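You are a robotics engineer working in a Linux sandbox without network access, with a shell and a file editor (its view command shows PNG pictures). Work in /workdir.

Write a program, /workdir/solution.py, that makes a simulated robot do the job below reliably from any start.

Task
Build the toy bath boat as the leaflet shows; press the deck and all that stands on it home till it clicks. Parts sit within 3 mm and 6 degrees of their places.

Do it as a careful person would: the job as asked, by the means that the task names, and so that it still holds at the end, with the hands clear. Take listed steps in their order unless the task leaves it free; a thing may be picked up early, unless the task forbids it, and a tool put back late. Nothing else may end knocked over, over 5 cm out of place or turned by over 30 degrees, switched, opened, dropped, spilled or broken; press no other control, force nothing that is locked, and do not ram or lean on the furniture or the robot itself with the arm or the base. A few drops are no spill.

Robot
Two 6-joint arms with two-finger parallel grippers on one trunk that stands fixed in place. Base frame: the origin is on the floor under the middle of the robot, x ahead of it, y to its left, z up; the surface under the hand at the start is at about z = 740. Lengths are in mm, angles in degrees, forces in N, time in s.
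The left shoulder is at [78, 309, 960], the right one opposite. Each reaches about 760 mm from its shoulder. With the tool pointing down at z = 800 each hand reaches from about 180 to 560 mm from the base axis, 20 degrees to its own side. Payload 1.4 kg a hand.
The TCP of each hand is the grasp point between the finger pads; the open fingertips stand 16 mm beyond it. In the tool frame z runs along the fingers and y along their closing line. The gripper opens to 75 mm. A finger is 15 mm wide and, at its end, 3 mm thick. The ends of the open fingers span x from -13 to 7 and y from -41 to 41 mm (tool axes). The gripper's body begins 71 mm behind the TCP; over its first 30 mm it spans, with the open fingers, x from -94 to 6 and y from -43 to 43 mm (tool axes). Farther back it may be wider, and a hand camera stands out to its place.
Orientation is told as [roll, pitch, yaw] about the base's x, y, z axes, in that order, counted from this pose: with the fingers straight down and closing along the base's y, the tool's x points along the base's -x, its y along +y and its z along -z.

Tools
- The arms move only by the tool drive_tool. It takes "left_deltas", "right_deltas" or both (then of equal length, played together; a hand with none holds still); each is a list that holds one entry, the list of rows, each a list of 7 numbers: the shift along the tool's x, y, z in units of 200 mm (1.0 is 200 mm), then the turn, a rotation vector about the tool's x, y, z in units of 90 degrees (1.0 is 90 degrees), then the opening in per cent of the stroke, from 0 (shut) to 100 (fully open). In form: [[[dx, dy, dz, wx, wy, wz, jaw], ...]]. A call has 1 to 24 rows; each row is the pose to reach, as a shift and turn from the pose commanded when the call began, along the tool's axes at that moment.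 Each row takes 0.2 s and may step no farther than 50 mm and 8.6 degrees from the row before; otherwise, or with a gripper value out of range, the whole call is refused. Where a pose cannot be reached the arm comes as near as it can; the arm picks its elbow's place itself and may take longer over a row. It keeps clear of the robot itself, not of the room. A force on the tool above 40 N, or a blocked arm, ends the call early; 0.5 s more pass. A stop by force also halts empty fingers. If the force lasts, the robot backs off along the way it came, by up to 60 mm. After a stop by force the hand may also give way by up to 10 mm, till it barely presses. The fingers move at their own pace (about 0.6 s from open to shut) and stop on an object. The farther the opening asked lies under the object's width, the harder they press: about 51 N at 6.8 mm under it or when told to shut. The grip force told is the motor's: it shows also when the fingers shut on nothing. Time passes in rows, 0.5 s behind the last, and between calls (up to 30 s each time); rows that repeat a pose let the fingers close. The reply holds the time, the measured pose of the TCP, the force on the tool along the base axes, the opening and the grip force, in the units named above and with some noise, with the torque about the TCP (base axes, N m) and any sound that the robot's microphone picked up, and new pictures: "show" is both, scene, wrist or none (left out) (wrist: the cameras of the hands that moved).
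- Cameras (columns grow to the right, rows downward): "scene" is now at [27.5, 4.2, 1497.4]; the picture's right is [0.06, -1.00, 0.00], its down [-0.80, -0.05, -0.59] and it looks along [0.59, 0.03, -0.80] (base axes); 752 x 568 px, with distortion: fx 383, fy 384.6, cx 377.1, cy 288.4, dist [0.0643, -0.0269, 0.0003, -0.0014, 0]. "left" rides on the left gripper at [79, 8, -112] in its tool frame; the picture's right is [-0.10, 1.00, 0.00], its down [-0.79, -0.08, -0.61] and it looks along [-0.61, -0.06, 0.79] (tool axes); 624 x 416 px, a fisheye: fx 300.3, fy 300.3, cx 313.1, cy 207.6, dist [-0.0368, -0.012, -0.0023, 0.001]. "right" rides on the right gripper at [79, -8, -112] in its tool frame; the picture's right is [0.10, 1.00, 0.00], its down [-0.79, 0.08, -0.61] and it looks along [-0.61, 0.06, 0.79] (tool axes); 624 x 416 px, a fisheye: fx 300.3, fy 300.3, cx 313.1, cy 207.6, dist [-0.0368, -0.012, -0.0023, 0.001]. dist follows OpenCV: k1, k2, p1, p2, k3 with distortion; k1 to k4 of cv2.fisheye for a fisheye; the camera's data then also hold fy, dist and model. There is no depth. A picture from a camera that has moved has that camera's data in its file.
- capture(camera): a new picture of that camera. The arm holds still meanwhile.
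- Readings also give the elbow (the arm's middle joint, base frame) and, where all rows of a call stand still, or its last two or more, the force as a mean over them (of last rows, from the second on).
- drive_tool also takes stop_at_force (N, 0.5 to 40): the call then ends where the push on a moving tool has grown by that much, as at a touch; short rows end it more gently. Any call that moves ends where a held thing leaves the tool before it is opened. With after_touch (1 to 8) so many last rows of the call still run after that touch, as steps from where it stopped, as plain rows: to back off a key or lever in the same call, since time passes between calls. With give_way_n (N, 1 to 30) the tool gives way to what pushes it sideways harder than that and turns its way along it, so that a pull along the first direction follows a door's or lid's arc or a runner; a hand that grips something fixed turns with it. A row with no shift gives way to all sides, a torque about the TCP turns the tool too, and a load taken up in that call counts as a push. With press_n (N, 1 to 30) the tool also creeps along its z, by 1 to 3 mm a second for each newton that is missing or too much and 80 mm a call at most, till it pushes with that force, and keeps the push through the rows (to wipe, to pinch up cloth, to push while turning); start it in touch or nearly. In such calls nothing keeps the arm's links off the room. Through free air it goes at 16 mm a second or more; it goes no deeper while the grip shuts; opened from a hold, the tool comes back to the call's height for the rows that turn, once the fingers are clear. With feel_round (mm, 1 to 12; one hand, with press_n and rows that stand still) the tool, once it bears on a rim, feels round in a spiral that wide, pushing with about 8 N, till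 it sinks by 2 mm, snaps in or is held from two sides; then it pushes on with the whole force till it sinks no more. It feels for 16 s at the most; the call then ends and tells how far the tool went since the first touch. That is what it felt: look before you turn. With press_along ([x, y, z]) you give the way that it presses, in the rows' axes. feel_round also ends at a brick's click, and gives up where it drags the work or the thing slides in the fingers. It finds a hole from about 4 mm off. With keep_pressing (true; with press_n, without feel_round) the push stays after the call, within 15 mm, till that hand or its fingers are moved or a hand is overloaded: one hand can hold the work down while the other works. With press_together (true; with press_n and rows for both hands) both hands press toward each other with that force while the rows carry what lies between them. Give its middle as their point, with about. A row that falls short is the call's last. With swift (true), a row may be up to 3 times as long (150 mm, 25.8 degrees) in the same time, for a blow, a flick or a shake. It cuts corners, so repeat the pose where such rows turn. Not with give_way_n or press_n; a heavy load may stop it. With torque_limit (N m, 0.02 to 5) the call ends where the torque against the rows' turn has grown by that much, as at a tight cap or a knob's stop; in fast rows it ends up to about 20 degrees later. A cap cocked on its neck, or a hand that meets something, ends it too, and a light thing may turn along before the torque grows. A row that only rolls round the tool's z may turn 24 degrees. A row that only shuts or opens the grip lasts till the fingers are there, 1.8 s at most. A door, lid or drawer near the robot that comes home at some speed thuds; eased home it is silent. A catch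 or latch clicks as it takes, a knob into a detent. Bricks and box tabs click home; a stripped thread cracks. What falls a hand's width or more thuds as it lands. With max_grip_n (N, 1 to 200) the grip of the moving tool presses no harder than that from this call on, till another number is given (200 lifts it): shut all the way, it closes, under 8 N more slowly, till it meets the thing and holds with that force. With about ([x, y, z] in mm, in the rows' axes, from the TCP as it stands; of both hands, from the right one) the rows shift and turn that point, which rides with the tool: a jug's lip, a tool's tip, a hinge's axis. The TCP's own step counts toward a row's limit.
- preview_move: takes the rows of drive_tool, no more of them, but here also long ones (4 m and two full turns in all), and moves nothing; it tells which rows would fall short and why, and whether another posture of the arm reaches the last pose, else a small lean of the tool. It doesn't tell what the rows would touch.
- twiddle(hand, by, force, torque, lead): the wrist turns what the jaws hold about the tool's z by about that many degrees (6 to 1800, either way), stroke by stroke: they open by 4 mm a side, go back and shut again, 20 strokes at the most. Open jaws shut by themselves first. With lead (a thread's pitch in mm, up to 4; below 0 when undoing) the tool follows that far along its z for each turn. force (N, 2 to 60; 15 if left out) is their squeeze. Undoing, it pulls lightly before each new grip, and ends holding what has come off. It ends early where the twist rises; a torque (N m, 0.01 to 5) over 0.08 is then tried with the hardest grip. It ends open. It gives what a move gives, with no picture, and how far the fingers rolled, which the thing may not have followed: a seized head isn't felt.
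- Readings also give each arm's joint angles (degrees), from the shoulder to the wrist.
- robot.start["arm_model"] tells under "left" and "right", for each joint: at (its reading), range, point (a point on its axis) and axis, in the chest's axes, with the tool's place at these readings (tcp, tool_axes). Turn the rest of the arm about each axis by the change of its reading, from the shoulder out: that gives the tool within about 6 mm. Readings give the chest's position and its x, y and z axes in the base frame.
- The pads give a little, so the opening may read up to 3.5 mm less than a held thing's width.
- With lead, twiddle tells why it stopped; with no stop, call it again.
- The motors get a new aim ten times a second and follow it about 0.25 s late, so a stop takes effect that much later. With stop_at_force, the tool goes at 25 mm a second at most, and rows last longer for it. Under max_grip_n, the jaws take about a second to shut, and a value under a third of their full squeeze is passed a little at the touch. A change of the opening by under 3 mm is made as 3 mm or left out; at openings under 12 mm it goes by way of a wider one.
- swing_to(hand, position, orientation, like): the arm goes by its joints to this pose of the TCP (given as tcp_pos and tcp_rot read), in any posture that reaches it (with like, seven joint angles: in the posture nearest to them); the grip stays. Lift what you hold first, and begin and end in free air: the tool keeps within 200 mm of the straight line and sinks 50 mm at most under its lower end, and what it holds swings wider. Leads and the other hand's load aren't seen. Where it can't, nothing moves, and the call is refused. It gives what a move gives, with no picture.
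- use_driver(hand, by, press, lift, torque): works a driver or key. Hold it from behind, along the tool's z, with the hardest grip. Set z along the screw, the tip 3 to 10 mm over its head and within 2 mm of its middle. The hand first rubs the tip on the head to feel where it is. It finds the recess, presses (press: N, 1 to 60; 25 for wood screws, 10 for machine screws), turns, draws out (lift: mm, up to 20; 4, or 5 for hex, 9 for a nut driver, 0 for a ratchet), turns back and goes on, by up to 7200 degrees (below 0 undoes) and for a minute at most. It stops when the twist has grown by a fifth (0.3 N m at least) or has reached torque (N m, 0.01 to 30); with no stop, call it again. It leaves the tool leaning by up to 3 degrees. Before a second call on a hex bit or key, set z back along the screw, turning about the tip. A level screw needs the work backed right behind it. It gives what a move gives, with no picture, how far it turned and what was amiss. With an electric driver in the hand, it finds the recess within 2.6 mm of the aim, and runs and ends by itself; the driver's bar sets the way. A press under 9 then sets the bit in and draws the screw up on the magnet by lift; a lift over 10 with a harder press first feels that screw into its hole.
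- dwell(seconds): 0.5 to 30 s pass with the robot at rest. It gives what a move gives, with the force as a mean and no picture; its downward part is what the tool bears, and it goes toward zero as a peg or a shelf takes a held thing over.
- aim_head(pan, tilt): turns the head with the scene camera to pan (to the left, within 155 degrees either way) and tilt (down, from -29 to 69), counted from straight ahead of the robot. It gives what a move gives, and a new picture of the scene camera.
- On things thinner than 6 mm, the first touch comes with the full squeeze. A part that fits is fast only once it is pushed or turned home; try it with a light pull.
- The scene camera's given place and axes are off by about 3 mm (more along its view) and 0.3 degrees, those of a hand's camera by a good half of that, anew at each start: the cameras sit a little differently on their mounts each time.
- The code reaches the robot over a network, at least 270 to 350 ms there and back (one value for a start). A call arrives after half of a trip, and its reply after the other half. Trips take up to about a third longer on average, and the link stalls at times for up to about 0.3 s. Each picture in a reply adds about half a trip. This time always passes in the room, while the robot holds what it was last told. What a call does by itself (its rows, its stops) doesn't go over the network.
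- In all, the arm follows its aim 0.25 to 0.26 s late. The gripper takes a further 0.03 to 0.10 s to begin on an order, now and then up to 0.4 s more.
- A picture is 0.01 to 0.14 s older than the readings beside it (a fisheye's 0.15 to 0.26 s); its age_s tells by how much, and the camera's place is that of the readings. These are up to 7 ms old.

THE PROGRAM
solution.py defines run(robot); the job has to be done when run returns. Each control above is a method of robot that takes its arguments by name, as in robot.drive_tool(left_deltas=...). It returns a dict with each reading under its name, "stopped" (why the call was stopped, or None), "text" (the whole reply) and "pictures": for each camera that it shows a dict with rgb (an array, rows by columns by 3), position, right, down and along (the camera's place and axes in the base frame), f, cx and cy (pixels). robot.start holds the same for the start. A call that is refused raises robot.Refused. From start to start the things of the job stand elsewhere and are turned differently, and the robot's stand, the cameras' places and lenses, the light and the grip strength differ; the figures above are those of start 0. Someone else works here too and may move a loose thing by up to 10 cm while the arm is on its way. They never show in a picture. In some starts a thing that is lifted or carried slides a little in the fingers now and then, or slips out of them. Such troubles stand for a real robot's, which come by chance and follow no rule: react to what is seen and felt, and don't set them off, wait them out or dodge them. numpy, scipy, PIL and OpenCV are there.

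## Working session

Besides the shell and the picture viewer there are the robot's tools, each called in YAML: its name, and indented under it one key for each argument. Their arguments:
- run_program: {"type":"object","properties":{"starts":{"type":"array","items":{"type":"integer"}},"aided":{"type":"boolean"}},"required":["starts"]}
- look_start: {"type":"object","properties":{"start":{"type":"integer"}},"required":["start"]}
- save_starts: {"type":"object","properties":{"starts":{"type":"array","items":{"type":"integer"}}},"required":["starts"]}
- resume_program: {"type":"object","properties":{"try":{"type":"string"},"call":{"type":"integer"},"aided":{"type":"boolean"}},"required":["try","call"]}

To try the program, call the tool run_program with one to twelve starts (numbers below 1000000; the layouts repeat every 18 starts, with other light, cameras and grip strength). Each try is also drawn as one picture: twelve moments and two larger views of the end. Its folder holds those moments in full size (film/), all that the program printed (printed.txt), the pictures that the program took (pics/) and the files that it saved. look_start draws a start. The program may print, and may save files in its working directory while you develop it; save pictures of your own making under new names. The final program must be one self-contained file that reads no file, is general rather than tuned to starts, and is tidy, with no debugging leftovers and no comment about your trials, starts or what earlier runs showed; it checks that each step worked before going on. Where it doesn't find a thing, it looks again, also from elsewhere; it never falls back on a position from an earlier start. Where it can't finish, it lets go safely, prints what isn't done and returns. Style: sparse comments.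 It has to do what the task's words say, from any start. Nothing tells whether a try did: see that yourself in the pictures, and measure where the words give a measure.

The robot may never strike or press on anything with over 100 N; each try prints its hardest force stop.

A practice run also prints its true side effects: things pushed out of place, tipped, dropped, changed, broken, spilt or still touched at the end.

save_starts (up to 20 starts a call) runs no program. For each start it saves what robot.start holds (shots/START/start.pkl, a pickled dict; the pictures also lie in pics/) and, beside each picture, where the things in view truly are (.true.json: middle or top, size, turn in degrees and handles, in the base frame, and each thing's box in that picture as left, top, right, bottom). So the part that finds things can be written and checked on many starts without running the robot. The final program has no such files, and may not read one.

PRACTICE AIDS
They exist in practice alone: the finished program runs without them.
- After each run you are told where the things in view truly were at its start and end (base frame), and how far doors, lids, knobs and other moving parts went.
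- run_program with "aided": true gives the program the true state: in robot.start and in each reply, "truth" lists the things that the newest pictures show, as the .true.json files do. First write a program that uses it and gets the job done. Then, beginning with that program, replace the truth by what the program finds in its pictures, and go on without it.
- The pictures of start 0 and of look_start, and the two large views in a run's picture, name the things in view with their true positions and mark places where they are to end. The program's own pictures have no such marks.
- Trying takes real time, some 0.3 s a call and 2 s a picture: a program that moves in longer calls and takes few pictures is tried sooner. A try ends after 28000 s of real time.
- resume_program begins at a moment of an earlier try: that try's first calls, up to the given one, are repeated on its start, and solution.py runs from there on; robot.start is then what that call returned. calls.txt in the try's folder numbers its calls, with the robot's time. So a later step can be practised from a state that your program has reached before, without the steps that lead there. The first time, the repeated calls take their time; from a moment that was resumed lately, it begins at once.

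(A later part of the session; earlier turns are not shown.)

```bash
cd /workdir && cat src/c_vision.py src/d_arm.py
```

```text
# ---------------------------------------------------------------- fitting shapes to pictures

def _contrasts():
    """For each pair of paints, the mix of channels that steps by one between them and minds shading least."""
    colours = np.array(list(COLOURS.values()))
    table = np.zeros((len(colours), len(colours), 3))
    for i, a in enumerate(colours):
        for j, b in enumerate(colours):
            d = a - b if np.abs(a - b).max() > 0.05 else 0.3 * a
            w = np.linalg.solve(0.004 * np.eye(3) + 0.06 * (np.outer(a, a) + np.outer(b, b)), d)
            table[i, j] = w / (w @ d)
    return table


CONTRASTS = _contrasts()
NEUTRAL = np.array([np.ptp(c) < 0.1 for c in COLOURS.values()])
STEEL, WHITE, BLACK, FINGER = (PAINTS.index(p) for p in ("steel", "white", "black", "finger"))


class Belief:
    """One Gaussian over all that is uncertain: the errors of arms and cameras and the poses of the parts."""

    def __init__(self):
        self.x, self.P = np.zeros(0), np.zeros((0, 0))

    def grow(self, cov):
        n, k = len(self.x), len(cov)
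        self.x, self.P = np.pad(self.x, (0, k)), np.pad(self.P, (0, k))
        self.P[n:, n:] = cov
        return slice(n, n + k)

    def fade(self, slots, keep, cov):
        self.x[slots] *= keep
        self.P[slots] *= keep
        self.P[:, slots] *= keep
        self.P[slots, slots] += cov

    def links(self, frames):
        G = np.zeros((6 * len(frames), len(self.x)))
        for k, frame in enumerate(frames):
            G[6 * k:6 * k + 6, frame.slots] = frame.gain
        return G

    def effect(self, frame, point):
        """How the belief shifts and turns, in the base's axes, a point that rides with a frame."""
        G = np.zeros((6, len(self.x)))
        for link in frame.chain():
            if link.belief:
                R = link.parent.world()[:3, :3] if link.parent else np.eye(3)
                G[:, link.slots] += lever(point - link.world()[:3, 3]) @ np.kron(np.eye(2), R) @ link.gain
        return G

    def tie(self, frame, T, cov):
        """Takes in that a frame lies at T in the base frame, within cov."""
        G = self.effect(frame, T[:3, 3])
        gain = self.P @ G.T @ np.linalg.inv(G @ self.P @ G.T + cov)
        self.x, self.P = self.x + gain @ gap(T, frame.world()), self.P - gain @ G @ self.P

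    def doubt(self, view, body):
        """By how many pixels a body may lie off its expected place in a view (one standard deviation)."""
        middle, eye = apply(body.frame.world(), body.shape.middle), view.frame.world()
        G = view.lens.slope(apply(inv(eye), middle)) @ eye[:3, :3].T @ (self.effect(body.frame, middle) - self.effect(view.frame, middle))[:3]
        return np.sqrt(np.linalg.eigvalsh(G @ self.P @ G.T)[-1])

    def adjust(self, outlines, scale, prior, rounds=2):
        """Moves the mean from the prior one so that the matched edges fit; returns the covariance that goes with it."""
        frames = list({id(f): f for o in outlines for f in o.body.frame.chain() + o.view.frame.chain() if f.belief}.values())
        if not frames:
            return self.P
        G = self.links(frames)
        PG = self.P @ G.T
        for _ in range(rounds):
            H, g = equations(outlines, frames, scale)
            gain = PG @ np.linalg.inv(np.eye(len(g)) + H @ G @ PG)
            self.x = prior + gain @ (H @ G @ (self.x - prior) - g)
        P = self.P - gain @ H @ PG.T
        return (P + P.T) / 2

    def fit(self, pairs, others=(), reaches=(6, 3, 2), prior=None):
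        """Fits the edges of (view, body) pairs from coarse to fine."""
        prior = self.x.copy() if prior is None else prior
        bodies = list({id(b): b for b in [body for _, body in pairs] + list(others)}.values())
        for reach in reaches:
            outlines = [Outline(view, body, bodies) for view, body in pairs]
            for scale in (0.7, 0.4):
                P = self.adjust([outline.match(reach) for outline in outlines], scale * reach, prior)
        return outlines, P

    def slide(self, shifts, prior):
        """Moves the mean so that each (outline, shift) shifts that far in its picture."""
        for outline, shift in shifts:
            outline.found = outline.view.project(outline.place()) + shift
            outline.weight = np.full(len(outline.points), min(3.0, 60.0 / len(outline.points)))
        widest = max(np.linalg.norm(shift) for _, shift in shifts)
        for scale in (2 + widest, 2 + widest / 3, 3):
            self.adjust([outline for outline, _ in shifts], scale, prior)


class Frame:
    """A pose in its parent's axes: a base pose, nudged by its share of the belief."""

    def __init__(self, base, parent=None, belief=None, slots=None):
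        self.base, self.parent, self.belief, self.slots, self.gain = base, parent, belief, slots, np.eye(6)
        self._known = None

    @property
    def T(self):
        if not self.belief:
            return self.base
        d = self.gain @ self.belief.x[self.slots]
        key = d.tobytes() + self.base.tobytes()
        if not self._known or self._known[0] != key:
            self._known = key, nudge(self.base, d)
        return self._known[1]

    def world(self):
        return self.T if self.parent is None else self.parent.world() @ self.T

    def chain(self):
        return [self] + (self.parent.chain() if self.parent else [])

    def reset(self, T, cov, parent=None):
        self.base, self.parent = T, parent
        self.belief.fade(self.slots, 0.0, cov)

    def loosen(self, cov):
        self.belief.fade(self.slots, 1.0, cov)

    def cov(self):
        return self.gain @ self.belief.P[self.slots, self.slots] @ self.gain.T


class Body:
    def __init__(self, shape, frame):
        self.shape, self.frame = shape, frame


class View:
    def __init__(self, picture, frame, blockers=()):
        self.lens, self.frame, self.blockers = Lens(picture), frame, list(blockers)
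        rgb = picture["rgb"].astype(np.float32)
        self.size = np.array(rgb.shape[1::-1])
        self.image = cv2.GaussianBlur(rgb / self._table_colour(rgb), (0, 0), 0.6)
        self._slopes = {}

    def _table_colour(self, rgb):
        uv = np.stack(np.meshgrid(np.arange(4, self.size[0], 8), np.arange(4, self.size[1], 8)), -1).reshape(-1, 2)
        X = self.on_level(uv, TABLE)
        good = (np.abs(X[:, 0] - 480) < 280) & (np.abs(X[:, 1]) < 520) & self.shows(uv)
        good &= np.isinf(self.cast(self.blockers, uv)[0])
        pixels = rgb[uv[:, 1], uv[:, 0]][good if good.sum() > 60 else slice(None)]
        grey = pixels[np.ptp(pixels, axis=1) < 0.22 * pixels.max(1)]
        return np.median(grey if len(grey) > 30 else pixels, axis=0) + np.float32(1e-3)

    def project(self, X):
        return self.lens.project(apply(inv(self.frame.world()), X))

    def shows(self, uv, margin=3):
        inside = (uv > margin).all(-1) & (uv < self.size - 1 - margin).all(-1)
        return inside & (np.linalg.norm(uv - self.lens.c, axis=-1) < 300 - margin if self.lens.fisheye else True)

    def on_level(self, uv, z):
        T = self.frame.world()
        rays = self.lens.rays(uv) @ T[:3, :3].T
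        return T[:3, 3] + rays * ((z - T[2, 3]) / np.minimum(rays[..., 2], -1e-3))[..., None]

    def cast(self, bodies, uv):
        rays, eye = self.lens.rays(uv), self.frame.world()
        depth, paint, normal = np.full(len(uv), np.inf), np.zeros(len(uv), int), np.tile(UP, (len(uv), 1))
        for body in bodies:
            world = body.frame.world()
            T = inv(world) @ eye
            d, p, n = body.shape.cast(T[:3, 3], rays @ T[:3, :3].T)
            nearer = d < depth
            depth[nearer], paint[nearer], normal[nearer] = d[nearer], p[nearer], n[nearer] @ world[:3, :3].T
        return depth, paint, normal

    def slopes(self, blur):
        if blur not in self._slopes:
            image = cv2.GaussianBlur(self.image, (0, 0), blur)
            gain = 2.5 * np.hypot(blur, 1.0) / 8
            self._slopes[blur] = np.concatenate([cv2.Sobel(image, -1, 1, 0), cv2.Sobel(image, -1, 0, 1)], -1) * gain
        return self._slopes[blur]


class Outline:
    """The edges of a body that a view should show, and where the picture has them."""

    def __init__(self, view, body, others=(), spacing=3.0):
        self.view, self.body = view, body
        shape, lens = body.shape, view.lens
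        T = inv(view.frame.world()) @ body.frame.world()
        sight = unit(shape.points - inv(T)[:3, 3])
        facing = (shape.faces * sight[:, None]).sum(2) < 0
        index = np.flatnonzero((facing[:, 0] != facing[:, 1]) | (facing.all(1) & shape.sharp))
        X = apply(T, shape.points[index])
        uv = lens.project(X)
        tangent = lens.project(X + 0.1 * shape.tangents[index] @ T[:3, :3].T) - uv
        normal = unit(tangent) @ [[0, 1], [-1, 0]]
        outward = lens.project(X + 0.1 * shape.faces[index].sum(1) @ T[:3, :3].T) - uv
        normal *= np.where((normal * outward).sum(1) < 0, -1, 1)[:, None]
        bodies = [body] + [b for b in view.blockers + list(others) if b is not body]
        keep = np.flatnonzero(view.shows(uv, 5) & (X[:, 2] > 0) & (np.linalg.norm(tangent, axis=1) > 0.02 * lens.f[0] / np.linalg.norm(X, axis=1)))
        far = np.linalg.norm(X[keep], axis=1)
        keep = keep[view.cast(bodies, uv[keep])[0] > far - 0.4]
        cells = np.c_[np.floor(uv[keep] / spacing), np.round(normal[keep] * 1.2)]
        keep = keep[np.unique(cells, axis=0, return_index=True)[1]]
        index, X, uv, normal = index[keep], X[keep], uv[keep], normal[keep]
        steps = np.array([-2.2, -0.5, 0.5, 2.2]) if lens.fisheye else np.array([-0.9, -0.3, 0.3, 0.9])
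        depth, paint, faces = view.cast(bodies, (uv[:, None] + normal[:, None] * steps[:, None]).reshape(-1, 2))
        depth, paint, faces = depth.reshape(-1, 4), paint.reshape(-1, 4), faces.reshape(-1, 4, 3)
        inner, outer = paint[:, 1], paint[:, 2]
        same = inner == outer
        rise = faces[:, 1, 2] - faces[:, 2, 2]
        good = (paint[:, 0] == inner) & (paint[:, 3] == outer) & (~same | (np.abs(rise) > 0.6))
        good &= (outer != FINGER) | (inner == FINGER) | (depth[:, 2] > np.linalg.norm(X, axis=1))
        good &= ~(np.isin(inner, (BLACK, FINGER)) & np.isin(outer, (BLACK, FINGER)))
        mix = CONTRASTS[inner, outer] * np.where(same, np.sign(rise), 1)[:, None]
        either = (inner == STEEL) & NEUTRAL[outer]
        trust = np.where(same | either, 0.4, 1.0)
        self.index, self.normal, self.mix = index[good], normal[good], mix[good]
        self.either, self.trust, self.inner, self.outer = either[good], trust[good], inner[good], outer[good]
        self.points = shape.points[self.index]
        self.found, self.weight = uv[good], np.zeros(good.sum())

    def place(self):
        return apply(self.body.frame.world(), self.points)

    def errors(self):
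        return ((self.view.project(self.place()) - self.found) * self.normal).sum(1)

    def match(self, reach):
        """Looks along each edge's normal for the step in colour that it should make."""
        if not len(self.points):
            return self
        uv = self.view.project(self.place())
        t = np.arange(-reach - 1.5, reach + 1.6, 0.5)
        side = self.normal @ [[0, 1], [-1, 0]]
        profile = 0
        for s in (-1.0, 0.0, 1.0):
            at = ((uv + s * side)[:, None] + self.normal[:, None] * t[:, None]).astype(np.float32)
            profile = profile + cv2.remap(self.view.image, at, None, cv2.INTER_LINEAR, borderMode=cv2.BORDER_REPLICATE)
        signal = (profile * self.mix[:, None]).sum(2) / 3
        step, t = signal[:, :-4] - signal[:, 4:], t[2:-2]
        step = np.where(self.either[:, None], np.abs(step), step)
        peaks = (step[:, 1:-1] >= step[:, :-2]) & (step[:, 1:-1] > step[:, 2:])
        merit = np.where(peaks, np.minimum(step[:, 1:-1], 0.7) * np.exp(-0.7 * (t[1:-1] / reach) ** 2), -1)
        best, rows = merit.argmax(1) + 1, np.arange(len(uv))
        a, b, c = step[rows, best - 1], step[rows, best], step[rows, best + 1]
        offset = t[best] + 0.25 * np.clip((a - c) / np.minimum(a - 2 * b + c, -1e-9), -1, 1)
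        self.found = uv + self.normal * offset[:, None]
        self.weight = self.trust * np.clip((b - 0.06) / 0.22, 0, 1) * (merit.max(1) > 0)
        return self

    def support(self, tolerance=1.0):
        """The share of the expected edges that the picture has."""
        if len(self.points) < 4:
            return 0.0
        return (self.weight * (np.abs(self.errors()) < tolerance)).sum() / self.trust.sum()

    def search(self, reach, blur=1.5):
        """The best shift of the whole outline in the picture, and how well it then fits."""
        if len(self.points) < 4:
            return np.zeros(2), 0.0
        stride = 2 if blur >= 1.5 else 1
        reach = int(np.ceil(reach / stride)) * stride
        slopes = cv2.copyMakeBorder(self.view.slopes(blur), reach, reach, reach, reach, cv2.BORDER_CONSTANT)
        uv = np.clip(np.round(self.view.project(self.place())).astype(int), 0, self.view.size - 1)
        mixes = -(self.normal[:, :, None] * self.mix[:, None]).reshape(-1, 6).astype(np.float32)
        total = 0
        for (u, v), mix, either, trust in zip(uv, mixes, self.either, self.trust):
            step = slopes[v:v + 2 * reach + 1:stride, u:u + 2 * reach + 1:stride] @ mix
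            total = total + trust * np.clip(np.abs(step) if either else step, -0.3, 0.6)
        v, u = np.unravel_index(total.argmax(), total.shape)
        return np.array([u, v]) * stride - reach, total.max() / self.trust.sum() / 0.6


def equations(outlines, frames, scale):
    """Normal equations of the edge errors for nudges of the frames."""
    H, g = np.zeros((6 * len(frames),) * 2), np.zeros(6 * len(frames))
    for outline in outlines:
        if not len(outline.points):
            continue
        X, eye = outline.place(), outline.view.frame.world()
        local = apply(inv(eye), X)
        error = ((outline.view.lens.project(local) - outline.found) * outline.normal).sum(1)
        pull = (outline.view.lens.slope(local) * outline.normal[:, :, None]).sum(1) @ eye[:3, :3].T
        carriers, viewers = outline.body.frame.chain(), outline.view.frame.chain()
        columns, J = [], []
        for k, frame in enumerate(frames):
            sign = (frame in carriers) - (frame in viewers)
            if sign:
                R = frame.parent.world()[:3, :3] if frame.parent else np.eye(3)
                J.append(sign * np.c_[pull @ R, np.cross(X - frame.world()[:3, 3], pull) @ R])
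                columns += range(6 * k, 6 * k + 6)
        if columns:
            J = np.hstack(J)
            weight = outline.weight / (1 + (error / scale) ** 2) ** 2 / (max(0.7, scale) ** 2 + len(X) / 300)
            H[np.ix_(columns, columns)] += J.T @ (J * weight[:, None])
            g[columns] += J.T @ (weight * error)
    return H, g


# ---------------------------------------------------------------- the arms

OPEN, FIRM = 75.0, 200.0
JOINT_LOW = np.array([-148.0, -88, 24, -88, 2, -118])
JOINT_HIGH = np.array([173.0, 118, 175, 88, 178, 118])
JOINT_ZERO = np.array([0.0, 0, 90, 0, 90, 0])
LINKS = np.array([[20, 0, 0], [0, 0, 264], [245, 0, 60], [74, 0, 0], [35, 0, 0], [131.3, 0, -44]])
FLANGE = np.array([[0.0, 0, 1], [0, 1, 0], [-1, 0, 0]])
STIFFNESS = np.radians([80.0, 80, 80, 10, 10, 10]) * 1000
LINK_KG = np.array([1.5, 1.0, 0.4, 0.4, 0.7])
ERROR_SIGMAS = np.r_[[1.5] * 5, 2.5, 0.01, 0.08, 0.1, 0.35, 0.35, 0.2, [0.2] * 6, [6.0] * 3, [0.4] * 2, [0.7] * 2]
ERROR_REST = spread(0.4, 0.4, 0.4, 0.1, 0.1, 0.12)


class Arm:
    """Kinematics of one arm, and a linear model of how its true pose differs from the one it reads."""

    def __init__(self, name, belief):
        self.name, self.side, self.belief = name, 1 if name == "left" else -1, belief
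        self.foot = np.array([60.0, 300.0 * self.side, 960.0])
        self.signs = np.array([-self.side, 1, 1, 1, self.side, -self.side])
        self.rest = belief.grow(ERROR_REST)
        slots = slice(self.rest.start, belief.grow(np.diag(ERROR_SIGMAS ** 2)).stop)
        self.hand = Frame(np.eye(4), None, belief, slots)
        self.mount = Frame(np.eye(4), self.hand, belief, belief.grow(spread(1.5, 1.0, 1.6, 0.15, 0.15, 0.15)))
        self.q = self.aim = self.width = self.force = self.load = None
        self.jaw, self.squeeze, self.parked = OPEN, FIRM, False

    def skeleton(self, q):
        """Axes and places of the joints, and the tool's pose."""
        R, p, axes, places = np.eye(3), self.foot, [], []
        for axis, sign, degrees, link in zip("zyyyzx", self.signs, q - JOINT_ZERO, LINKS):
            axes.append(sign * R[:, "xyz".index(axis)])
            places.append(p)
            R = R @ rot(axis, sign * degrees)
            p = p + R @ link
        return np.array(axes), np.array(places), pose(p, R @ FLANGE)

    def forward(self, q):
        return self.skeleton(q)[2]

    def joints(self, T, least_elbow=14.0):
        """Joint angles for one or many tool poses; the elbow comes out at its least where the pose is too far."""
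        R = T[..., :3, :3]
        wrist = T[..., :3, 3] - 44 * R[..., 0] - 166.3 * R[..., 2] - self.foot
        pan = np.arctan2(wrist[..., 1], wrist[..., 0])
        c, s = np.cos(pan)[..., None], np.sin(pan)[..., None]
        out, side = c * R[..., 0, :] + s * R[..., 1, :], c * R[..., 1, :] - s * R[..., 0, :]
        pitch = np.arctan2(-R[..., 2, 2], out[..., 2])
        r = np.hypot(wrist[..., 0], wrist[..., 1]) - 20 - 74 * np.cos(pitch)
        z = wrist[..., 2] + 74 * np.sin(pitch)
        upper, lower = 264.0, np.hypot(245, 60)
        bend = np.arccos(np.clip((r * r + z * z - upper ** 2 - lower ** 2) / (2 * upper * lower), -1, 1))
        bend = np.maximum(bend, np.radians(least_elbow) - np.arctan2(60, 245))
        shoulder = np.arctan2(r, z) - np.arctan2(lower * np.sin(bend), upper + lower * np.cos(bend))
        elbow = bend + np.arctan2(60, 245) - np.pi / 2
        q = np.stack([pan, shoulder, elbow, pitch - shoulder - elbow, np.arcsin(np.clip(side[..., 2], -1, 1)),
                      np.arctan2(side[..., 0], side[..., 1])], -1)
        return wrap(np.degrees(q)) * self.signs + JOINT_ZERO

    def nearest(self, T):
        """Joint angles within the limits that come near a pose."""
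        return np.clip(self.joints(T, JOINT_LOW[2] + 1), JOINT_LOW + 1, JOINT_HIGH - 1)

    def strain(self, T):
        """What poses cost for lying near the joints' limits or close to the robot; infinite beyond them."""
        q = self.joints(T)
        room = np.minimum(q - JOINT_LOW, JOINT_HIGH - q)
        cost = (np.maximum(1 - room / [30, 20, 35, 20, 30, 25], 0) ** 2 * 3).sum(-1)
        wrist = T[..., :3, 3] - 44 * T[..., :3, 0] - 166 * T[..., :3, 2]
        cramped = (np.linalg.norm((wrist - self.foot)[..., :2], axis=-1) < 150) | (wrist[..., 0] < 130)
        return np.where((room.min(-1) > 1) & ~cramped, cost, np.inf)

    def pushing(self, T, force):
        """The pose to command so that the tool, held up at T, pushes with this force."""
        q = self.joints(T)
        return self.forward(q + np.degrees(self.jacobian(q)[:3].T @ force) / STIFFNESS)

    def shape(self, width=None):
        return gripper(round(2 * (self.width if width is None else width)) / 2, self.side)

    def jacobian(self, q):
        axes, places, T = self.skeleton(q)
        return np.radians(np.r_[np.cross(axes, T[:3, 3] - places).T, axes.T])

    def error_terms(self, q):
        axes, places, T = self.skeleton(q)
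        J = self.jacobian(q)
        centres = np.array([places[1:3].mean(0), places[2:4].mean(0), places[4], places[5], apply(T, [-34, 0, -80])])
        sag = np.array([axes[j] @ np.cross(LINK_KG[max(j - 1, 0):] @ (centres[max(j - 1, 0):] - places[j]), -UP) for j in range(6)]) / 102
        lean = np.radians(np.r_[np.cross(np.eye(3), T[:3, 3] - self.foot).T, np.eye(3)])[:, :2]
        lengths = np.r_[unit(np.diff(places[1:4], axis=0)).T, np.zeros((3, 2))]
        return np.c_[np.eye(6), J, J * sag, J * np.radians(q - [0, 30, 100, 40, 90, 0]), np.eye(6)[:, :3], lean, lengths]

    def read(self, T):
        q = self.joints(T)
        if self.q is not None:
            keep = np.exp(-np.abs(q - self.q).max() / 60 - 0.002)
            self.belief.fade(self.rest, keep, (1 - keep ** 2) * ERROR_REST)
        self.q, self.hand.base, self.hand.gain = q, T, self.error_terms(q)

    def as_read(self, T):
        """What the readings show when the tool truly is at T."""
        reading = T
        for _ in range(2):
            reading = nudge(T, -self.error_terms(self.joints(reading)) @ self.belief.x[self.hand.slots])
        return reading


def reading_pose(reply, hand):
    R = Rotation.from_euler("xyz", reply[hand + "_tcp_rot"], degrees=True).as_matrix()
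    return pose(reply[hand + "_tcp_pos"], R @ TOOL_DOWN)
```

```bash
cd /workdir && cat src/e_parts.py src/f_rig.py
```

```text
# ---------------------------------------------------------------- the parts and their places

X_AXIS, Y_AXIS = np.eye(3)[:2]
DEEP, SHORT = (0.0, 0.0, 5.5), (0.4, 0.0, 10.5)
# Points on the pads that may meet a hold, with what they cost.
PAD_POINTS = ((DEEP, 0.0), (SHORT, 0.4), ((3.2, 0.0, 12.0), 1.2), ((-3.5, 0.0, 11.5), 1.2), ((0.4, 0.0, 13.0), 2.5))

# A hold: its middle, the line the jaws close along (None round the part's z), its width and what it costs.
Hold = collections.namedtuple("Hold", "middle axis width cost")
# A kind of part: how many turns about z look alike (0: all), its pad point for fitting, and its holds, that for fitting first.
Kind = collections.namedtuple("Kind", "symmetry pad holds")
KINDS = {
    "hull": Kind(1, DEEP, [Hold((x, 0, 30), Y_AXIS, 58, abs(x) / 60) for x in (0, -40, 32, -80)] + [Hold((-100.8, 0, 33), X_AXIS, 3, 3)]),
    "ballast": Kind(2, SHORT, [Hold((0, 0, 13.5), Y_AXIS, 22, 0), Hold((0, 0, 11), X_AXIS, 40, 0.3)]),
    "axle": Kind(2, SHORT, [Hold((0, y, 0), X_AXIS, 5, 0) for y in (8, -8, 0)] + [Hold((0, y, 12), Y_AXIS, 14, 2) for y in (38, -38)]),
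    "deck": Kind(1, SHORT, [Hold((-12, 0, 18.8), Y_AXIS, 28.4, 0), Hold((-10, 0, 10), Y_AXIS, 58, 0.2), Hold((-79.5, 0, 28), None, 11.4, 3)]),
    "bollard": Kind(0, DEEP, [Hold((0, 0, 13), None, 15, 0)]),
    "ring": Kind(0, SHORT, [Hold((0, 0, 6.6), None, 32, 0)]),
    "cabin": Kind(1, DEEP, [Hold((0, 0, 22), Y_AXIS, 40, 0), Hold((-28.2, 0, 33), None, 9.8, 4)]),
    "stack": Kind(0, DEEP, [Hold((0, 0, 35), None, 18, 0.5), Hold((0, 0, 24), None, 18, 0)]),
    "wheelhouse": Kind(1, DEEP, [Hold((0, 0, 19), Y_AXIS, 36, 0), Hold((0, 0, 17), X_AXIS, 26, 0)]),
    "roof": Kind(2, SHORT, [Hold((0, 0, 6.6), Y_AXIS, 44, 0), Hold((0, 0, 6.6), X_AXIS, 30, 0), Hold((0, 0, 16), None, 5.6, 3)]),
    "beacon": Kind(0, SHORT, [Hold((0, 0, 7), None, 15, 0)]),
    "mast": Kind(0, DEEP, [Hold((0, 0, 52), None, 9.4, 0)]),
    "pennant": Kind(1, DEEP, [Hold((0, 0, 14), None, 12, 0)]),
}

# A step of the leaflet: the part, the step it stands on, its place there, the height at which it first meets that, whether it clicks.
Step = collections.namedtuple("Step", "kind on place entry clicks")
STEPS = {
    "ballast": Step("ballast", "hull", (28.2, 0, 3), 6.6, False),
    "axle": Step("axle", "hull", (-14.1, 0, 28.6), 13.9, False),
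    "deck": Step("deck", "hull", (0, 0, 32), 8, True),
    "port bollard": Step("bollard", "deck", (42.2, 16.1, 12.4), 7, True),
    "starboard bollard": Step("bollard", "deck", (42.2, -16.1, 12.4), 7, True),
    "lower ring": Step("ring", "deck", (-79.5, 0, 12.4), 21.2, True),
    "upper ring": Step("ring", "deck", (-79.5, 0, 21.4), 12.2, True),
    "cabin": Step("cabin", "deck", (-17.1, 0, 12.4), 8.4, True),
    "aft stack": Step("stack", "cabin", (-28.2, 0, 27.9), 8.2, True),
    "fore stack": Step("stack", "cabin", (-4.1, 0, 27.9), 8.2, True),
    "wheelhouse": Step("wheelhouse", "cabin", (24.2, 0, 27.9), 7.9, True),
    "roof": Step("roof", "wheelhouse", (0, 0, 25.5), 6.5, True),
    "beacon": Step("beacon", "roof", (0, 0, 10.4), 8.6, True),
    "mast": Step("mast", "deck", (72.4, 0, 12.4), 11, True),
    "pennant": Step("pennant", "mast", (0, 0, 80.2), 9.8, True),
}

# A grasp: the tool's pose in the part's axes, and the hold it uses.
Grasp = collections.namedtuple("Grasp", "T hold pad cost")


def grasp(hold, closing, approach, pad, cost=0.0):
    R = np.c_[np.cross(closing, approach), closing, approach]
    return Grasp(pose(hold.middle - R @ pad, R), hold, pad, cost + hold.cost)


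def likenesses(kind):
    n = KINDS[kind].symmetry or 24
    return [pose(R=rot("z", 360 * k / n)) for k in range(n)]


@functools.lru_cache(maxsize=None)
def fitting_grasps(kind):
    """Grasps from straight above with the jaws across the boat (along it for the axle), in the axes of the part's place."""
    _, pad, holds = KINDS[kind]
    if kind == "axle":
        return [grasp(hold, s * X_AXIS, -UP, pad) for hold, s in zip(holds, (1, -1))]
    return [grasp(holds[0], s * Y_AXIS, -UP, pad) for s in (1, -1)]


@functools.lru_cache(maxsize=None)
def all_grasps(kind):
    grasps = []
    for hold in KINDS[kind].holds:
        lines = [rot("z", a) @ X_AXIS for a in range(0, 360, 10)] if hold.axis is None else [hold.axis, -hold.axis]
        for closing in lines:
            for a in np.radians(np.arange(0, 360, 5)):
                approach = turn(closing * a) @ -UP
                grasps += [grasp(hold, closing, approach, pad, cost) for pad, cost in PAD_POINTS]
    return grasps, np.array([g.T for g in grasps]), np.array([g.cost for g in grasps])


def resting(shape, R, xy):
    """The pose in which a shape so turned lies on the table with its middle over xy."""
    return pose(np.r_[xy[:2] - (R @ shape.middle)[:2], TABLE - (shape.extremes @ R[2]).min()], R)


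def on_table(mm, degrees):
    return spread(mm, mm, 0.1, 0.1, 0.1, degrees)


class Part(Body):
    """A thing of the job; its state is lost, loose, held or fitted."""

    def __init__(self, kind, belief):
        super().__init__(SHAPES[kind], Frame(np.eye(4), None, belief, belief.grow(on_table(1, 1))))
        self.kind, self.state, self.support, self.grasp = kind, "lost", None, None

    @property
    def T(self):
        return self.frame.world()

    @property
    def middle(self):
        return apply(self.T, self.shape.middle)

    @property
    def upright(self):
        return self.T[2, 2] > 0.95 or self.kind == "axle" and abs(self.T[2, 1]) < 0.2

    def lay(self, T, mm, degrees):
        A = lever(-T[:3, :3] @ self.shape.middle)
        self.frame.reset(T, A @ on_table(mm, degrees) @ A.T)
        self.state = "loose"


# ---------------------------------------------------------------- moving and looking

class Setback(Exception):
    """Something did not go as planned; the job takes stock and tries again."""


class Rig:
    def __init__(self, robot):
        self.robot, self.belief = robot, Belief()
        self.arms = [Arm(name, self.belief) for name in HANDS]
        self.head = Frame(np.eye(4), Frame(np.eye(4)), self.belief, self.belief.grow(spread(2, 2, 3.5, 0.3, 0.3, 0.3)))
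        self.parts = [Part(kind, self.belief) for kind in ["hull"] + [step.kind for step in STEPS.values()] + ["board"]]
        self.hull, self.board = self.parts[0], self.parts[-1]
        self.clicks = 0
        self.note(robot.start)
        for arm in self.arms:
            arm.aim = arm.hand.base
            arm.mount.base = inv(arm.aim) @ camera_pose(robot.start["pictures"][arm.name])

    @property
    def known(self):
        return [part for part in self.parts if part.state != "lost"]

    def note(self, reply):
        for arm in self.arms:
            arm.read(reading_pose(reply, arm.name))
            arm.width, arm.force = reply[arm.name + "_grip_width"], np.array(reply[arm.name + "_ft_force"])
        self.clicks += "click" in reply.get("text", "")

    def drive(self, arm, aims, mm=40.0, degrees=7.0):
        """Plays commanded poses, in steps of at most that size."""
        path = [arm.aim]
        for aim in aims:
            path += between(path[-1], aim, mm, degrees)
        for first in range(1, len(path), 24):
            steps = [inv(arm.aim) @ T for T in path[first:first + 24]]
            rows = [np.r_[T[:3, 3] / 200, np.degrees(rotvec(T[:3, :3])) / 90, arm.jaw / OPEN * 100].tolist() for T in steps]
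            reply = self.robot.drive_tool(**{arm.name + "_deltas": [rows]}, max_grip_n=arm.squeeze, show="none")
            self.note(reply)
            arm.aim, arm.parked = path[first:first + 24][-1], False
            if reply["stopped"] or "out of reach" in reply["text"]:
                arm.aim = arm.hand.base
                raise Setback(f"the {arm.name} arm stopped: {reply['stopped'] or 'out of reach'}")

    def set_jaws(self, arm, width, squeeze=None):
        arm.jaw, arm.squeeze = min(width, OPEN), squeeze or arm.squeeze
        for _ in range(3):
            before = arm.width
            self.drive(arm, [arm.aim] * 3)
            if abs(arm.width - before) < 0.4 or abs(arm.width - arm.jaw) < 1.5:
                break

    def aim_for(self, arm, T):
        return arm.forward(arm.nearest(arm.as_read(T)))

    def glide(self, arm, T, mm=15.0):
        """A short straight move to a true pose."""
        self.drive(arm, [self.aim_for(arm, step) for step in between(arm.hand.T, T, mm, 5)], mm + 10)

    def settle(self, arm, T, tolerance=0.7, span=25.0, height=1.5, tries=8):
        """Corrects for the joints' friction until the tool, and what lies within span of it, is at T."""
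        target = self.aim_for(arm, T)
        for k in range(tries + 1):
            error = gap(target, arm.hand.base)
            miss = max(np.linalg.norm(error[:2]), abs(error[2]) * tolerance / height, np.linalg.norm(error[3:]) * span)
            if miss < tolerance * (1 + 0.08 * k) or k == tries:
                return miss
            lead = gap(arm.aim, target)
            lead = np.clip(lead + 0.6 * error, -LEAD, LEAD) if k or (np.abs(lead) < LEAD).all() else np.zeros(6)
            self.drive(arm, [arm.forward(arm.nearest(nudge(target, lead)))])

    def room(self, arm, T, limit, width=None, load=None, without=()):
        """The gap, up to the limit, between the hand at T with its load (shape, pose in the hand) and the parts."""
        movers = [(arm.shape(width), T)] + ([(load[0], T @ load[1])] if load else [])
        for part in self.known:
            if part.state != "held" and part not in without:
                for shape, place in movers:
                    limit = clearance(shape, place, part.shape, part.T, limit)
        return limit

    def raised(self, arm, T, height, load):
        points = arm.shape().extremes if load is None else np.r_[arm.shape().extremes, apply(load[1], load[0].extremes)]
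        for _ in range(2):
            T = arm.forward(arm.nearest(shifted(T, UP * max(0.0, TABLE + height - apply(T, points)[:, 2].min()))))
        return T

    def travel(self, arm, goal):
        """Goes up, across by the joints and down, as low as the parts allow."""
        load = (arm.load.shape, arm.load.frame.T) if arm.load else None
        routes = []
        for height in (45, 80, 125, 175, 210):
            top = [self.raised(arm, T, height, load) for T in (arm.hand.T, goal)]
            qa, qb = arm.nearest(top[0]), arm.nearest(top[1])
            n = int(np.ceil(np.abs((qb - qa) * [1.6, 1.4, 1, 1, 1, 1]).max() / 6 + 1e-6))
            over = [self.raised(arm, arm.forward(qa + (qb - qa) * k / n), height, load) for k in range(n + 1)]
            up, down = between(arm.hand.T, over[0], 25, 5), between(over[-1], goal, 25, 5)
            room = min(min(self.room(arm, T, 18, load=load) for T in over), min(self.room(arm, T, 2, load=load) for T in up + down) + 16)
            routes.append((room, up + over[1:] + down))
            if room >= 18:
                break
        self.drive(arm, [self.aim_for(arm, T) for T in max(routes, key=lambda route: route[0])[1]], 48, 7.4)

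    def park(self, arm):
        if not arm.parked:
            self.travel(arm, pose((200, 520 * arm.side, 985), rot("z", 58 * arm.side) @ TOOL_DOWN))
            arm.parked = True

    def view(self, arm=None):
        """A new picture from an arm's camera, or from the head's."""
        camera = arm.name if arm else "scene"
        picture = self.robot.capture(camera=camera)["pictures"][camera]
        if arm:
            arm.read(camera_pose(picture) @ inv(arm.mount.base))
        else:
            self.head.parent.base = camera_pose(picture)
        return View(picture, arm.mount if arm else self.head, [Body(a.shape(), a.hand) for a in self.arms])

    def calibrate_mount(self, arm):
        """Finds the camera's place on the hand from the outline of the open fingers."""
        view = self.view(arm)
        view.blockers = []
        _, self.belief.P = self.belief.fit([(view, Body(gripper(round(arm.width, 1), arm.side, False), arm.hand))], reaches=(10, 6, 4, 2, 2))

    def look(self, arm=None, view=None):
        """Fits the known parts to a picture; each one's support then tells whether it was where expected (None: not in sight)."""
        view, belief, bodies = view or self.view(arm), self.belief, self.known
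        prior, eye = belief.x.copy(), view.frame.world()[:3, 3]
        for part in bodies:
            part.support = None
        outlines = [Outline(view, part, bodies) for part in bodies if arm is None or np.linalg.norm(part.middle - eye) < 600]
        outlines = [outline for outline in outlines if outline.trust.sum() >= 5]
        shifts = []
        for outline in outlines:
            reach = min(3 * belief.doubt(view, outline.body) + 3, 45)
            shift, score = outline.search(reach, 2.0 if reach > 12 else 1.0)
            if score > 0.4:
                shifts.append((outline, shift))
            outline.body.support = 0.0
        if shifts:
            belief.slide(shifts, prior)
        seen = [outline.body for outline in outlines]
        for reaches in ((5, 3) if arm else (2.5, 2), (2,)):
            if seen:
                outlines, P = belief.fit([(view, part) for part in seen], bodies, reaches, prior)
                for outline in outlines:
                    outline.body.support = outline.support()
                seen = [part for part in seen if part.support > 0.35]
        if seen:
            belief.P = P
        else:
            belief.x = prior
        view.outlines = outlines
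        return view


LEAD = np.r_[9.0, 9.0, 12.0, np.radians([1.5, 1.5, 1.5])]
```

```bash
cd /workdir && cat src/g_plan.py src/h_job.py
```

```text
# ---------------------------------------------------------------- planning

# A move of one part: the arm, its grasp, how far the jaws open at either end, and where the part goes.
Move = collections.namedtuple("Move", "arm grasp opening release goal")
HOVER = 35.0
SPOTS = np.array([(x, y) for x in range(270, 500, 40) for y in range(-460, 461, 40)], float)


class Planner:
    def __init__(self, rig):
        self.rig = rig

    def lowest(self, arm, T, width):
        """How high over the table the hand's lowest point is at one or many poses; its body counts as lower than its fingertips."""
        points = arm.shape(width).extremes
        return (T[..., 2, :3] @ points.T + T[..., 2, 3:] - np.where(points[:, 2] < -20, 5.0, 0.0)).min(-1) - TABLE

    def opening(self, arm, part, place, g, wide=(12.0, 7.0)):
        """How far the jaws can be open round a part lying at place, on the way down and up; None if there is no room."""
        T = place @ g.T
        way = [shifted(T, UP * up) for up in (0, 10, 22, HOVER)]
        if not np.isfinite(arm.strain(arm.as_read(T))) or not np.isfinite(arm.strain(arm.as_read(way[2]))):
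            return None
        for extra in wide:
            width = min(g.hold.width + extra, OPEN)
            if (self.lowest(arm, T, width) > 0.2
                    and all(clearance(arm.shape(width), step, part.shape, place, 1.0) > 0.3 for step in way)
                    and all(self.rig.room(arm, step, 2.0, width, without=self.carried(part)) > 0.9 for step in way)):
                return width
        return None

    def carried(self, part):
        return [other for other in self.rig.parts if part.frame in other.frame.chain()]

    def fitting(self, part, seat):
        """The move that takes an upright part straight to its place on the boat, or None."""
        options = []
        for arm in self.rig.arms:
            for g in fitting_grasps(part.kind):
                there = arm.strain(seat @ g.T)
                for alike in likenesses(part.kind):
                    options.append((there + arm.strain(part.T @ alike @ g.T), arm, g, alike))
        for cost, arm, g, alike in sorted(options, key=lambda option: option[0]):
            if not np.isfinite(cost):
                return None
            turned = g._replace(T=alike @ g.T)
            opening = self.opening(arm, part, part.T, turned)
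            release = opening and self.opening(arm, part, seat, g, (8.0, 5.0))
            if release:
                return Move(arm, turned, opening, release, seat @ inv(alike))
        return None

    def fitting_strain(self, kind, places, seat):
        """For many upright places of a part, what its best grasp for the boat would cost there."""
        best = np.full(len(places), np.inf)
        for arm in self.rig.arms:
            for g in fitting_grasps(kind):
                there = arm.strain(seat @ g.T)
                for alike in likenesses(kind)[::1 if KINDS[kind].symmetry else 3] if np.isfinite(there) else ():
                    best = np.minimum(best, there + arm.strain(places @ (alike @ g.T)))
        return best

    def free_spots(self, part, keep_off=()):
        """Spots of the table where a part has room, with what each costs."""
        taken = [apply(other.T, other.shape.probes[::5])[:, :2] for other in self.rig.known if other not in self.carried(part)]
        taken = np.concatenate(taken + list(keep_off))
        room = np.linalg.norm(SPOTS[:, None] - taken, axis=2).min(1) - part.shape.radius
        good = room > min(25, np.sort(room)[-8])
        return SPOTS[good], np.maximum(0, 1 - room[good] / 90) * 2

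    def places(self, part, R, keep_off=()):
        """Resting poses at the free spots, turned every way about the vertical, and what they cost."""
        spots, costs = self.free_spots(part, keep_off)
        order = np.argsort(costs + np.linalg.norm(spots - part.middle[:2], axis=1) / 400)[:45]
        turns = [resting(part.shape, rot("z", a) @ R, np.zeros(2)) for a in range(0, 360, 15)]
        places = np.array([shifted(T, np.r_[spot, 0]) for spot in spots[order] for T in turns])
        return places, np.repeat((costs + np.linalg.norm(spots - part.middle[:2], axis=1) / 400)[order], len(turns))

    def transfer(self, part, places, costs):
        """The cheapest move that takes a part to one of these resting poses, or None."""
        places, costs = places[np.isfinite(costs)], costs[np.isfinite(costs)]
        if not len(places):
            return None
        grasps, Ts, grasp_costs = all_grasps(part.kind)
        options = []
        for arm in self.rig.arms:
            here = part.T @ Ts
            cost = grasp_costs + self.slant(here) + arm.strain(here)
            cost[(self.lowest(arm, here, 14) < -1) | (self.lowest(arm, places[0] @ Ts, 14) < -1)] = np.inf
            cost += self.slant(places[0] @ Ts)
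            options += [(cost[k], arm, grasps[k]) for k in np.flatnonzero(np.isfinite(cost))]
        best, tested = (np.inf, None), 0
        for cost, arm, g in sorted(options, key=lambda option: option[0]):
            if cost + costs.min() >= best[0] or tested > 60 and best[1]:
                break
            if self.lowest(arm, part.T @ g.T, g.hold.width + 7) < 0.2 or self.lowest(arm, places[0] @ g.T, g.hold.width + 7) < 0.2:
                continue
            total = cost + costs + arm.strain(places @ g.T)
            opening = total.min() < best[0] and self.opening(arm, part, part.T, g)
            tested += 1
            for k in np.argsort(total)[:6] if opening else ():
                release = total[k] < best[0] and self.fits(part, places[k]) and self.opening(arm, part, places[k], g)
                if release:
                    best = total[k], Move(arm, g, opening, release, places[k])
        return best[1]

    def fits(self, part, place):
        others = [other for other in self.rig.known if other not in self.carried(part)]
        return all(clearance(part.shape, place, other.shape, other.T, 12) >= 12 for other in others)

    @staticmethod
    def slant(T):
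        """What tool poses cost for leaning, above all sideways."""
        return 2 * (1 + T[..., 2, 2]) + 12 * T[..., 2, 1] ** 2


# ---------------------------------------------------------------- the job

SITE = (345.0, 0.0)
SEATED = spread(0.25, 0.25, 0.2, 0.3, 0.3, 0.5)


class Job:
    def __init__(self, robot):
        self.rig = Rig(robot)
        self.planner = Planner(self.rig)
        self.fitted = {"hull": self.rig.hull}

    def seat(self, name):
        step = STEPS[name]
        return self.fitted[step.on].T @ pose(step.place)

    def pick(self, part, move):
        rig, arm, g = self.rig, move.arm, move.grasp
        for other in rig.arms:
            if other is not arm:
                rig.park(other)
        arm.jaw = max(move.opening, 50)
        rig.travel(arm, shifted(part.T @ g.T, UP * HOVER))
        part.frame.loosen(on_table(1.0, 1.5))
        rig.look(arm)
        if not part.support or part.support < 0.4:
            part.state = "lost"
            raise Setback(f"the {part.kind} is not where it was")
        arm.jaw = move.opening
        rig.glide(arm, shifted(part.T @ g.T, UP * 18))
        rig.settle(arm, shifted(part.T @ g.T, UP * 18), 1.5, tries=2)
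        rig.look(arm)
        rig.glide(arm, shifted(part.T @ g.T, UP * 1.5), 6)
        rig.settle(arm, part.T @ g.T, 0.8, height=0.8)
        before = part.T
        rig.set_jaws(arm, 0.0, FIRM)
        if not -5 < arm.width - g.hold.width < 2:
            raise Setback(f"the jaws missed the {part.kind}")
        inside = inv(g.T)
        A = lever(inside[:3, 3] - g.pad)
        part.frame.reset(inside, A @ spread(2, 0.3, 2, 0.7, 2.5, 0.7) @ A.T, arm.hand)
        part.state, part.grasp, arm.load = "held", g, part
        rig.belief.tie(part.frame, before, spread(2.5, 2.5, 0.3, 0.6, 0.6, 6))
        rig.look(arm)
        rig.glide(arm, shifted(arm.hand.T, UP * HOVER), 8)

    def tool_for(self, part, goal):
        return goal @ inv(part.frame.T)

    def let_go(self, arm, opening):
        self.rig.set_jaws(arm, opening)
        arm.load = None

    def put(self, part, move):
        rig, arm = self.rig, move.arm
        rig.travel(arm, self.tool_for(part, shifted(move.goal, UP * 25)))
        rig.look(arm)
        rig.glide(arm, self.tool_for(part, shifted(move.goal, UP * 4)), 6)
        rig.settle(arm, self.tool_for(part, shifted(move.goal, UP * 2.5)), 1.5, part.shape.radius, tries=4)
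        self.lower(arm, self.tool_for(part, shifted(move.goal, -UP * 2)), 2.0)
        self.let_go(arm, move.release)
        part.lay(resting(part.shape, move.goal[:3, :3], part.middle), 1.5, 3)
        rig.glide(arm, shifted(arm.hand.T, UP * HOVER), 8)
        rig.look(arm)

    def lower(self, arm, T, stride):
        """Goes straight down toward T until it is there or something holds the tool up; returns the height left."""
        rig, target, stalls = self.rig, arm.as_read(T), 0
        for _ in range(30):
            error = gap(target, arm.hand.base)
            if -error[2] < 0.3 or stalls >= 3:
                break
            step = np.r_[0.5 * error[:2], -min(stride, 0.8 - error[2]), 0.3 * error[3:]]
            height = arm.hand.base[2, 3]
            rig.drive(arm, [nudge(arm.aim, step)])
            stalls = stalls + 1 if height - arm.hand.base[2, 3] < 0.25 * -step[2] else 0
        return arm.hand.base[2, 3] - target[2, 3]

    def press(self, arm, force):
        self.rig.drive(arm, [arm.pushing(arm.hand.base, -UP * force)] * 2, 6, 2)

    def fit(self, name, part, move):
        rig, arm, step = self.rig, move.arm, STEPS[name]
        alike = inv(self.seat(name)) @ move.goal

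        def tool(height):
            return self.tool_for(part, shifted(self.seat(name) @ alike, UP * height))

        rig.travel(arm, tool(step.entry + 20))
        rig.hull.frame.loosen(on_table(0.5, 0.3))
        rig.look(arm)
        rig.glide(arm, tool(step.entry + 5), 6)
        rig.settle(arm, tool(step.entry + 4), 1.0, tries=3)
        rig.look(arm)
        rig.settle(arm, tool(step.entry + 2.5), 0.5, max(25, part.shape.radius / 2), 1.0, 10)
        clicks = rig.clicks
        left = self.lower(arm, tool(-1), 2.0) - 1
        for force in (6, 12, 18, 24, 30) if step.clicks else ():
            self.press(arm, force)
            if rig.clicks > clicks:
                break
        self.press(arm, 1.0)
        self.let_go(arm, move.release)
        part.frame.reset(pose(step.place) @ alike, SEATED, self.fitted[step.on].frame)
        part.state, self.fitted[name] = "fitted", part
        rig.hull.frame.loosen(on_table(1.0, 1.0))
        rig.glide(arm, shifted(arm.hand.T, UP * HOVER), 8)
        rig.look(arm)

    def carry(self, part, move):
        self.pick(part, move)
        self.put(part, move)

    def berth(self):
        """The strip of table that the boat and the fingers beside it need."""
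        x, y = np.meshgrid(np.arange(-115, 116, 15), np.arange(-45, 46, 15))
        return np.c_[x.ravel(), y.ravel()] + SITE

    def stage(self, part, seat):
        planner = self.planner
        places, costs = planner.places(part, np.eye(3), [self.berth()])
        move = planner.transfer(part, places, costs + planner.fitting_strain(part.kind, places, seat))
        if not move:
            places, costs = planner.places(part, part.T[:3, :3], [self.berth()])
            reach = np.min([np.abs(np.linalg.norm(places[:, :2, 3] - arm.foot[:2], axis=1) - 340) for arm in self.rig.arms], 0)
            move = planner.transfer(part, places, costs + reach / 40)
        if not move:
            raise Setback(f"no way to take the {part.kind}")
        self.carry(part, move)

    def moor(self):
        rig, planner = self.rig, self.planner
        site = pose(SITE + (TABLE,), rot("z", 180))
        for part in rig.known:
            if part.kind not in ("hull", "board") and np.linalg.norm(self.berth()[:, None] - apply(part.T, part.shape.probes[::5])[:, :2], axis=2).min() < 20:
                self.stage(part, site @ pose((0, 0, 60)))
        for _ in range(3):
            move = planner.transfer(rig.hull, site[None], np.zeros(1))
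            if move:
                return self.carry(rig.hull, move)
            places, costs = planner.places(rig.hull, np.eye(3))
            self.carry(rig.hull, planner.transfer(rig.hull, places, costs + 2 + 2 * places[:, 0, 0]))

    def do(self, name):
        rig, planner = self.rig, self.planner
        for _ in range(4):
            parts = [part for part in rig.known if part.kind == STEPS[name].kind and part.state == "loose"]
            for part in parts:
                move = part.upright and planner.fitting(part, self.seat(name))
                if move:
                    self.pick(part, move)
                    return self.fit(name, part, move)
            self.stage(parts[0], self.seat(name))
```

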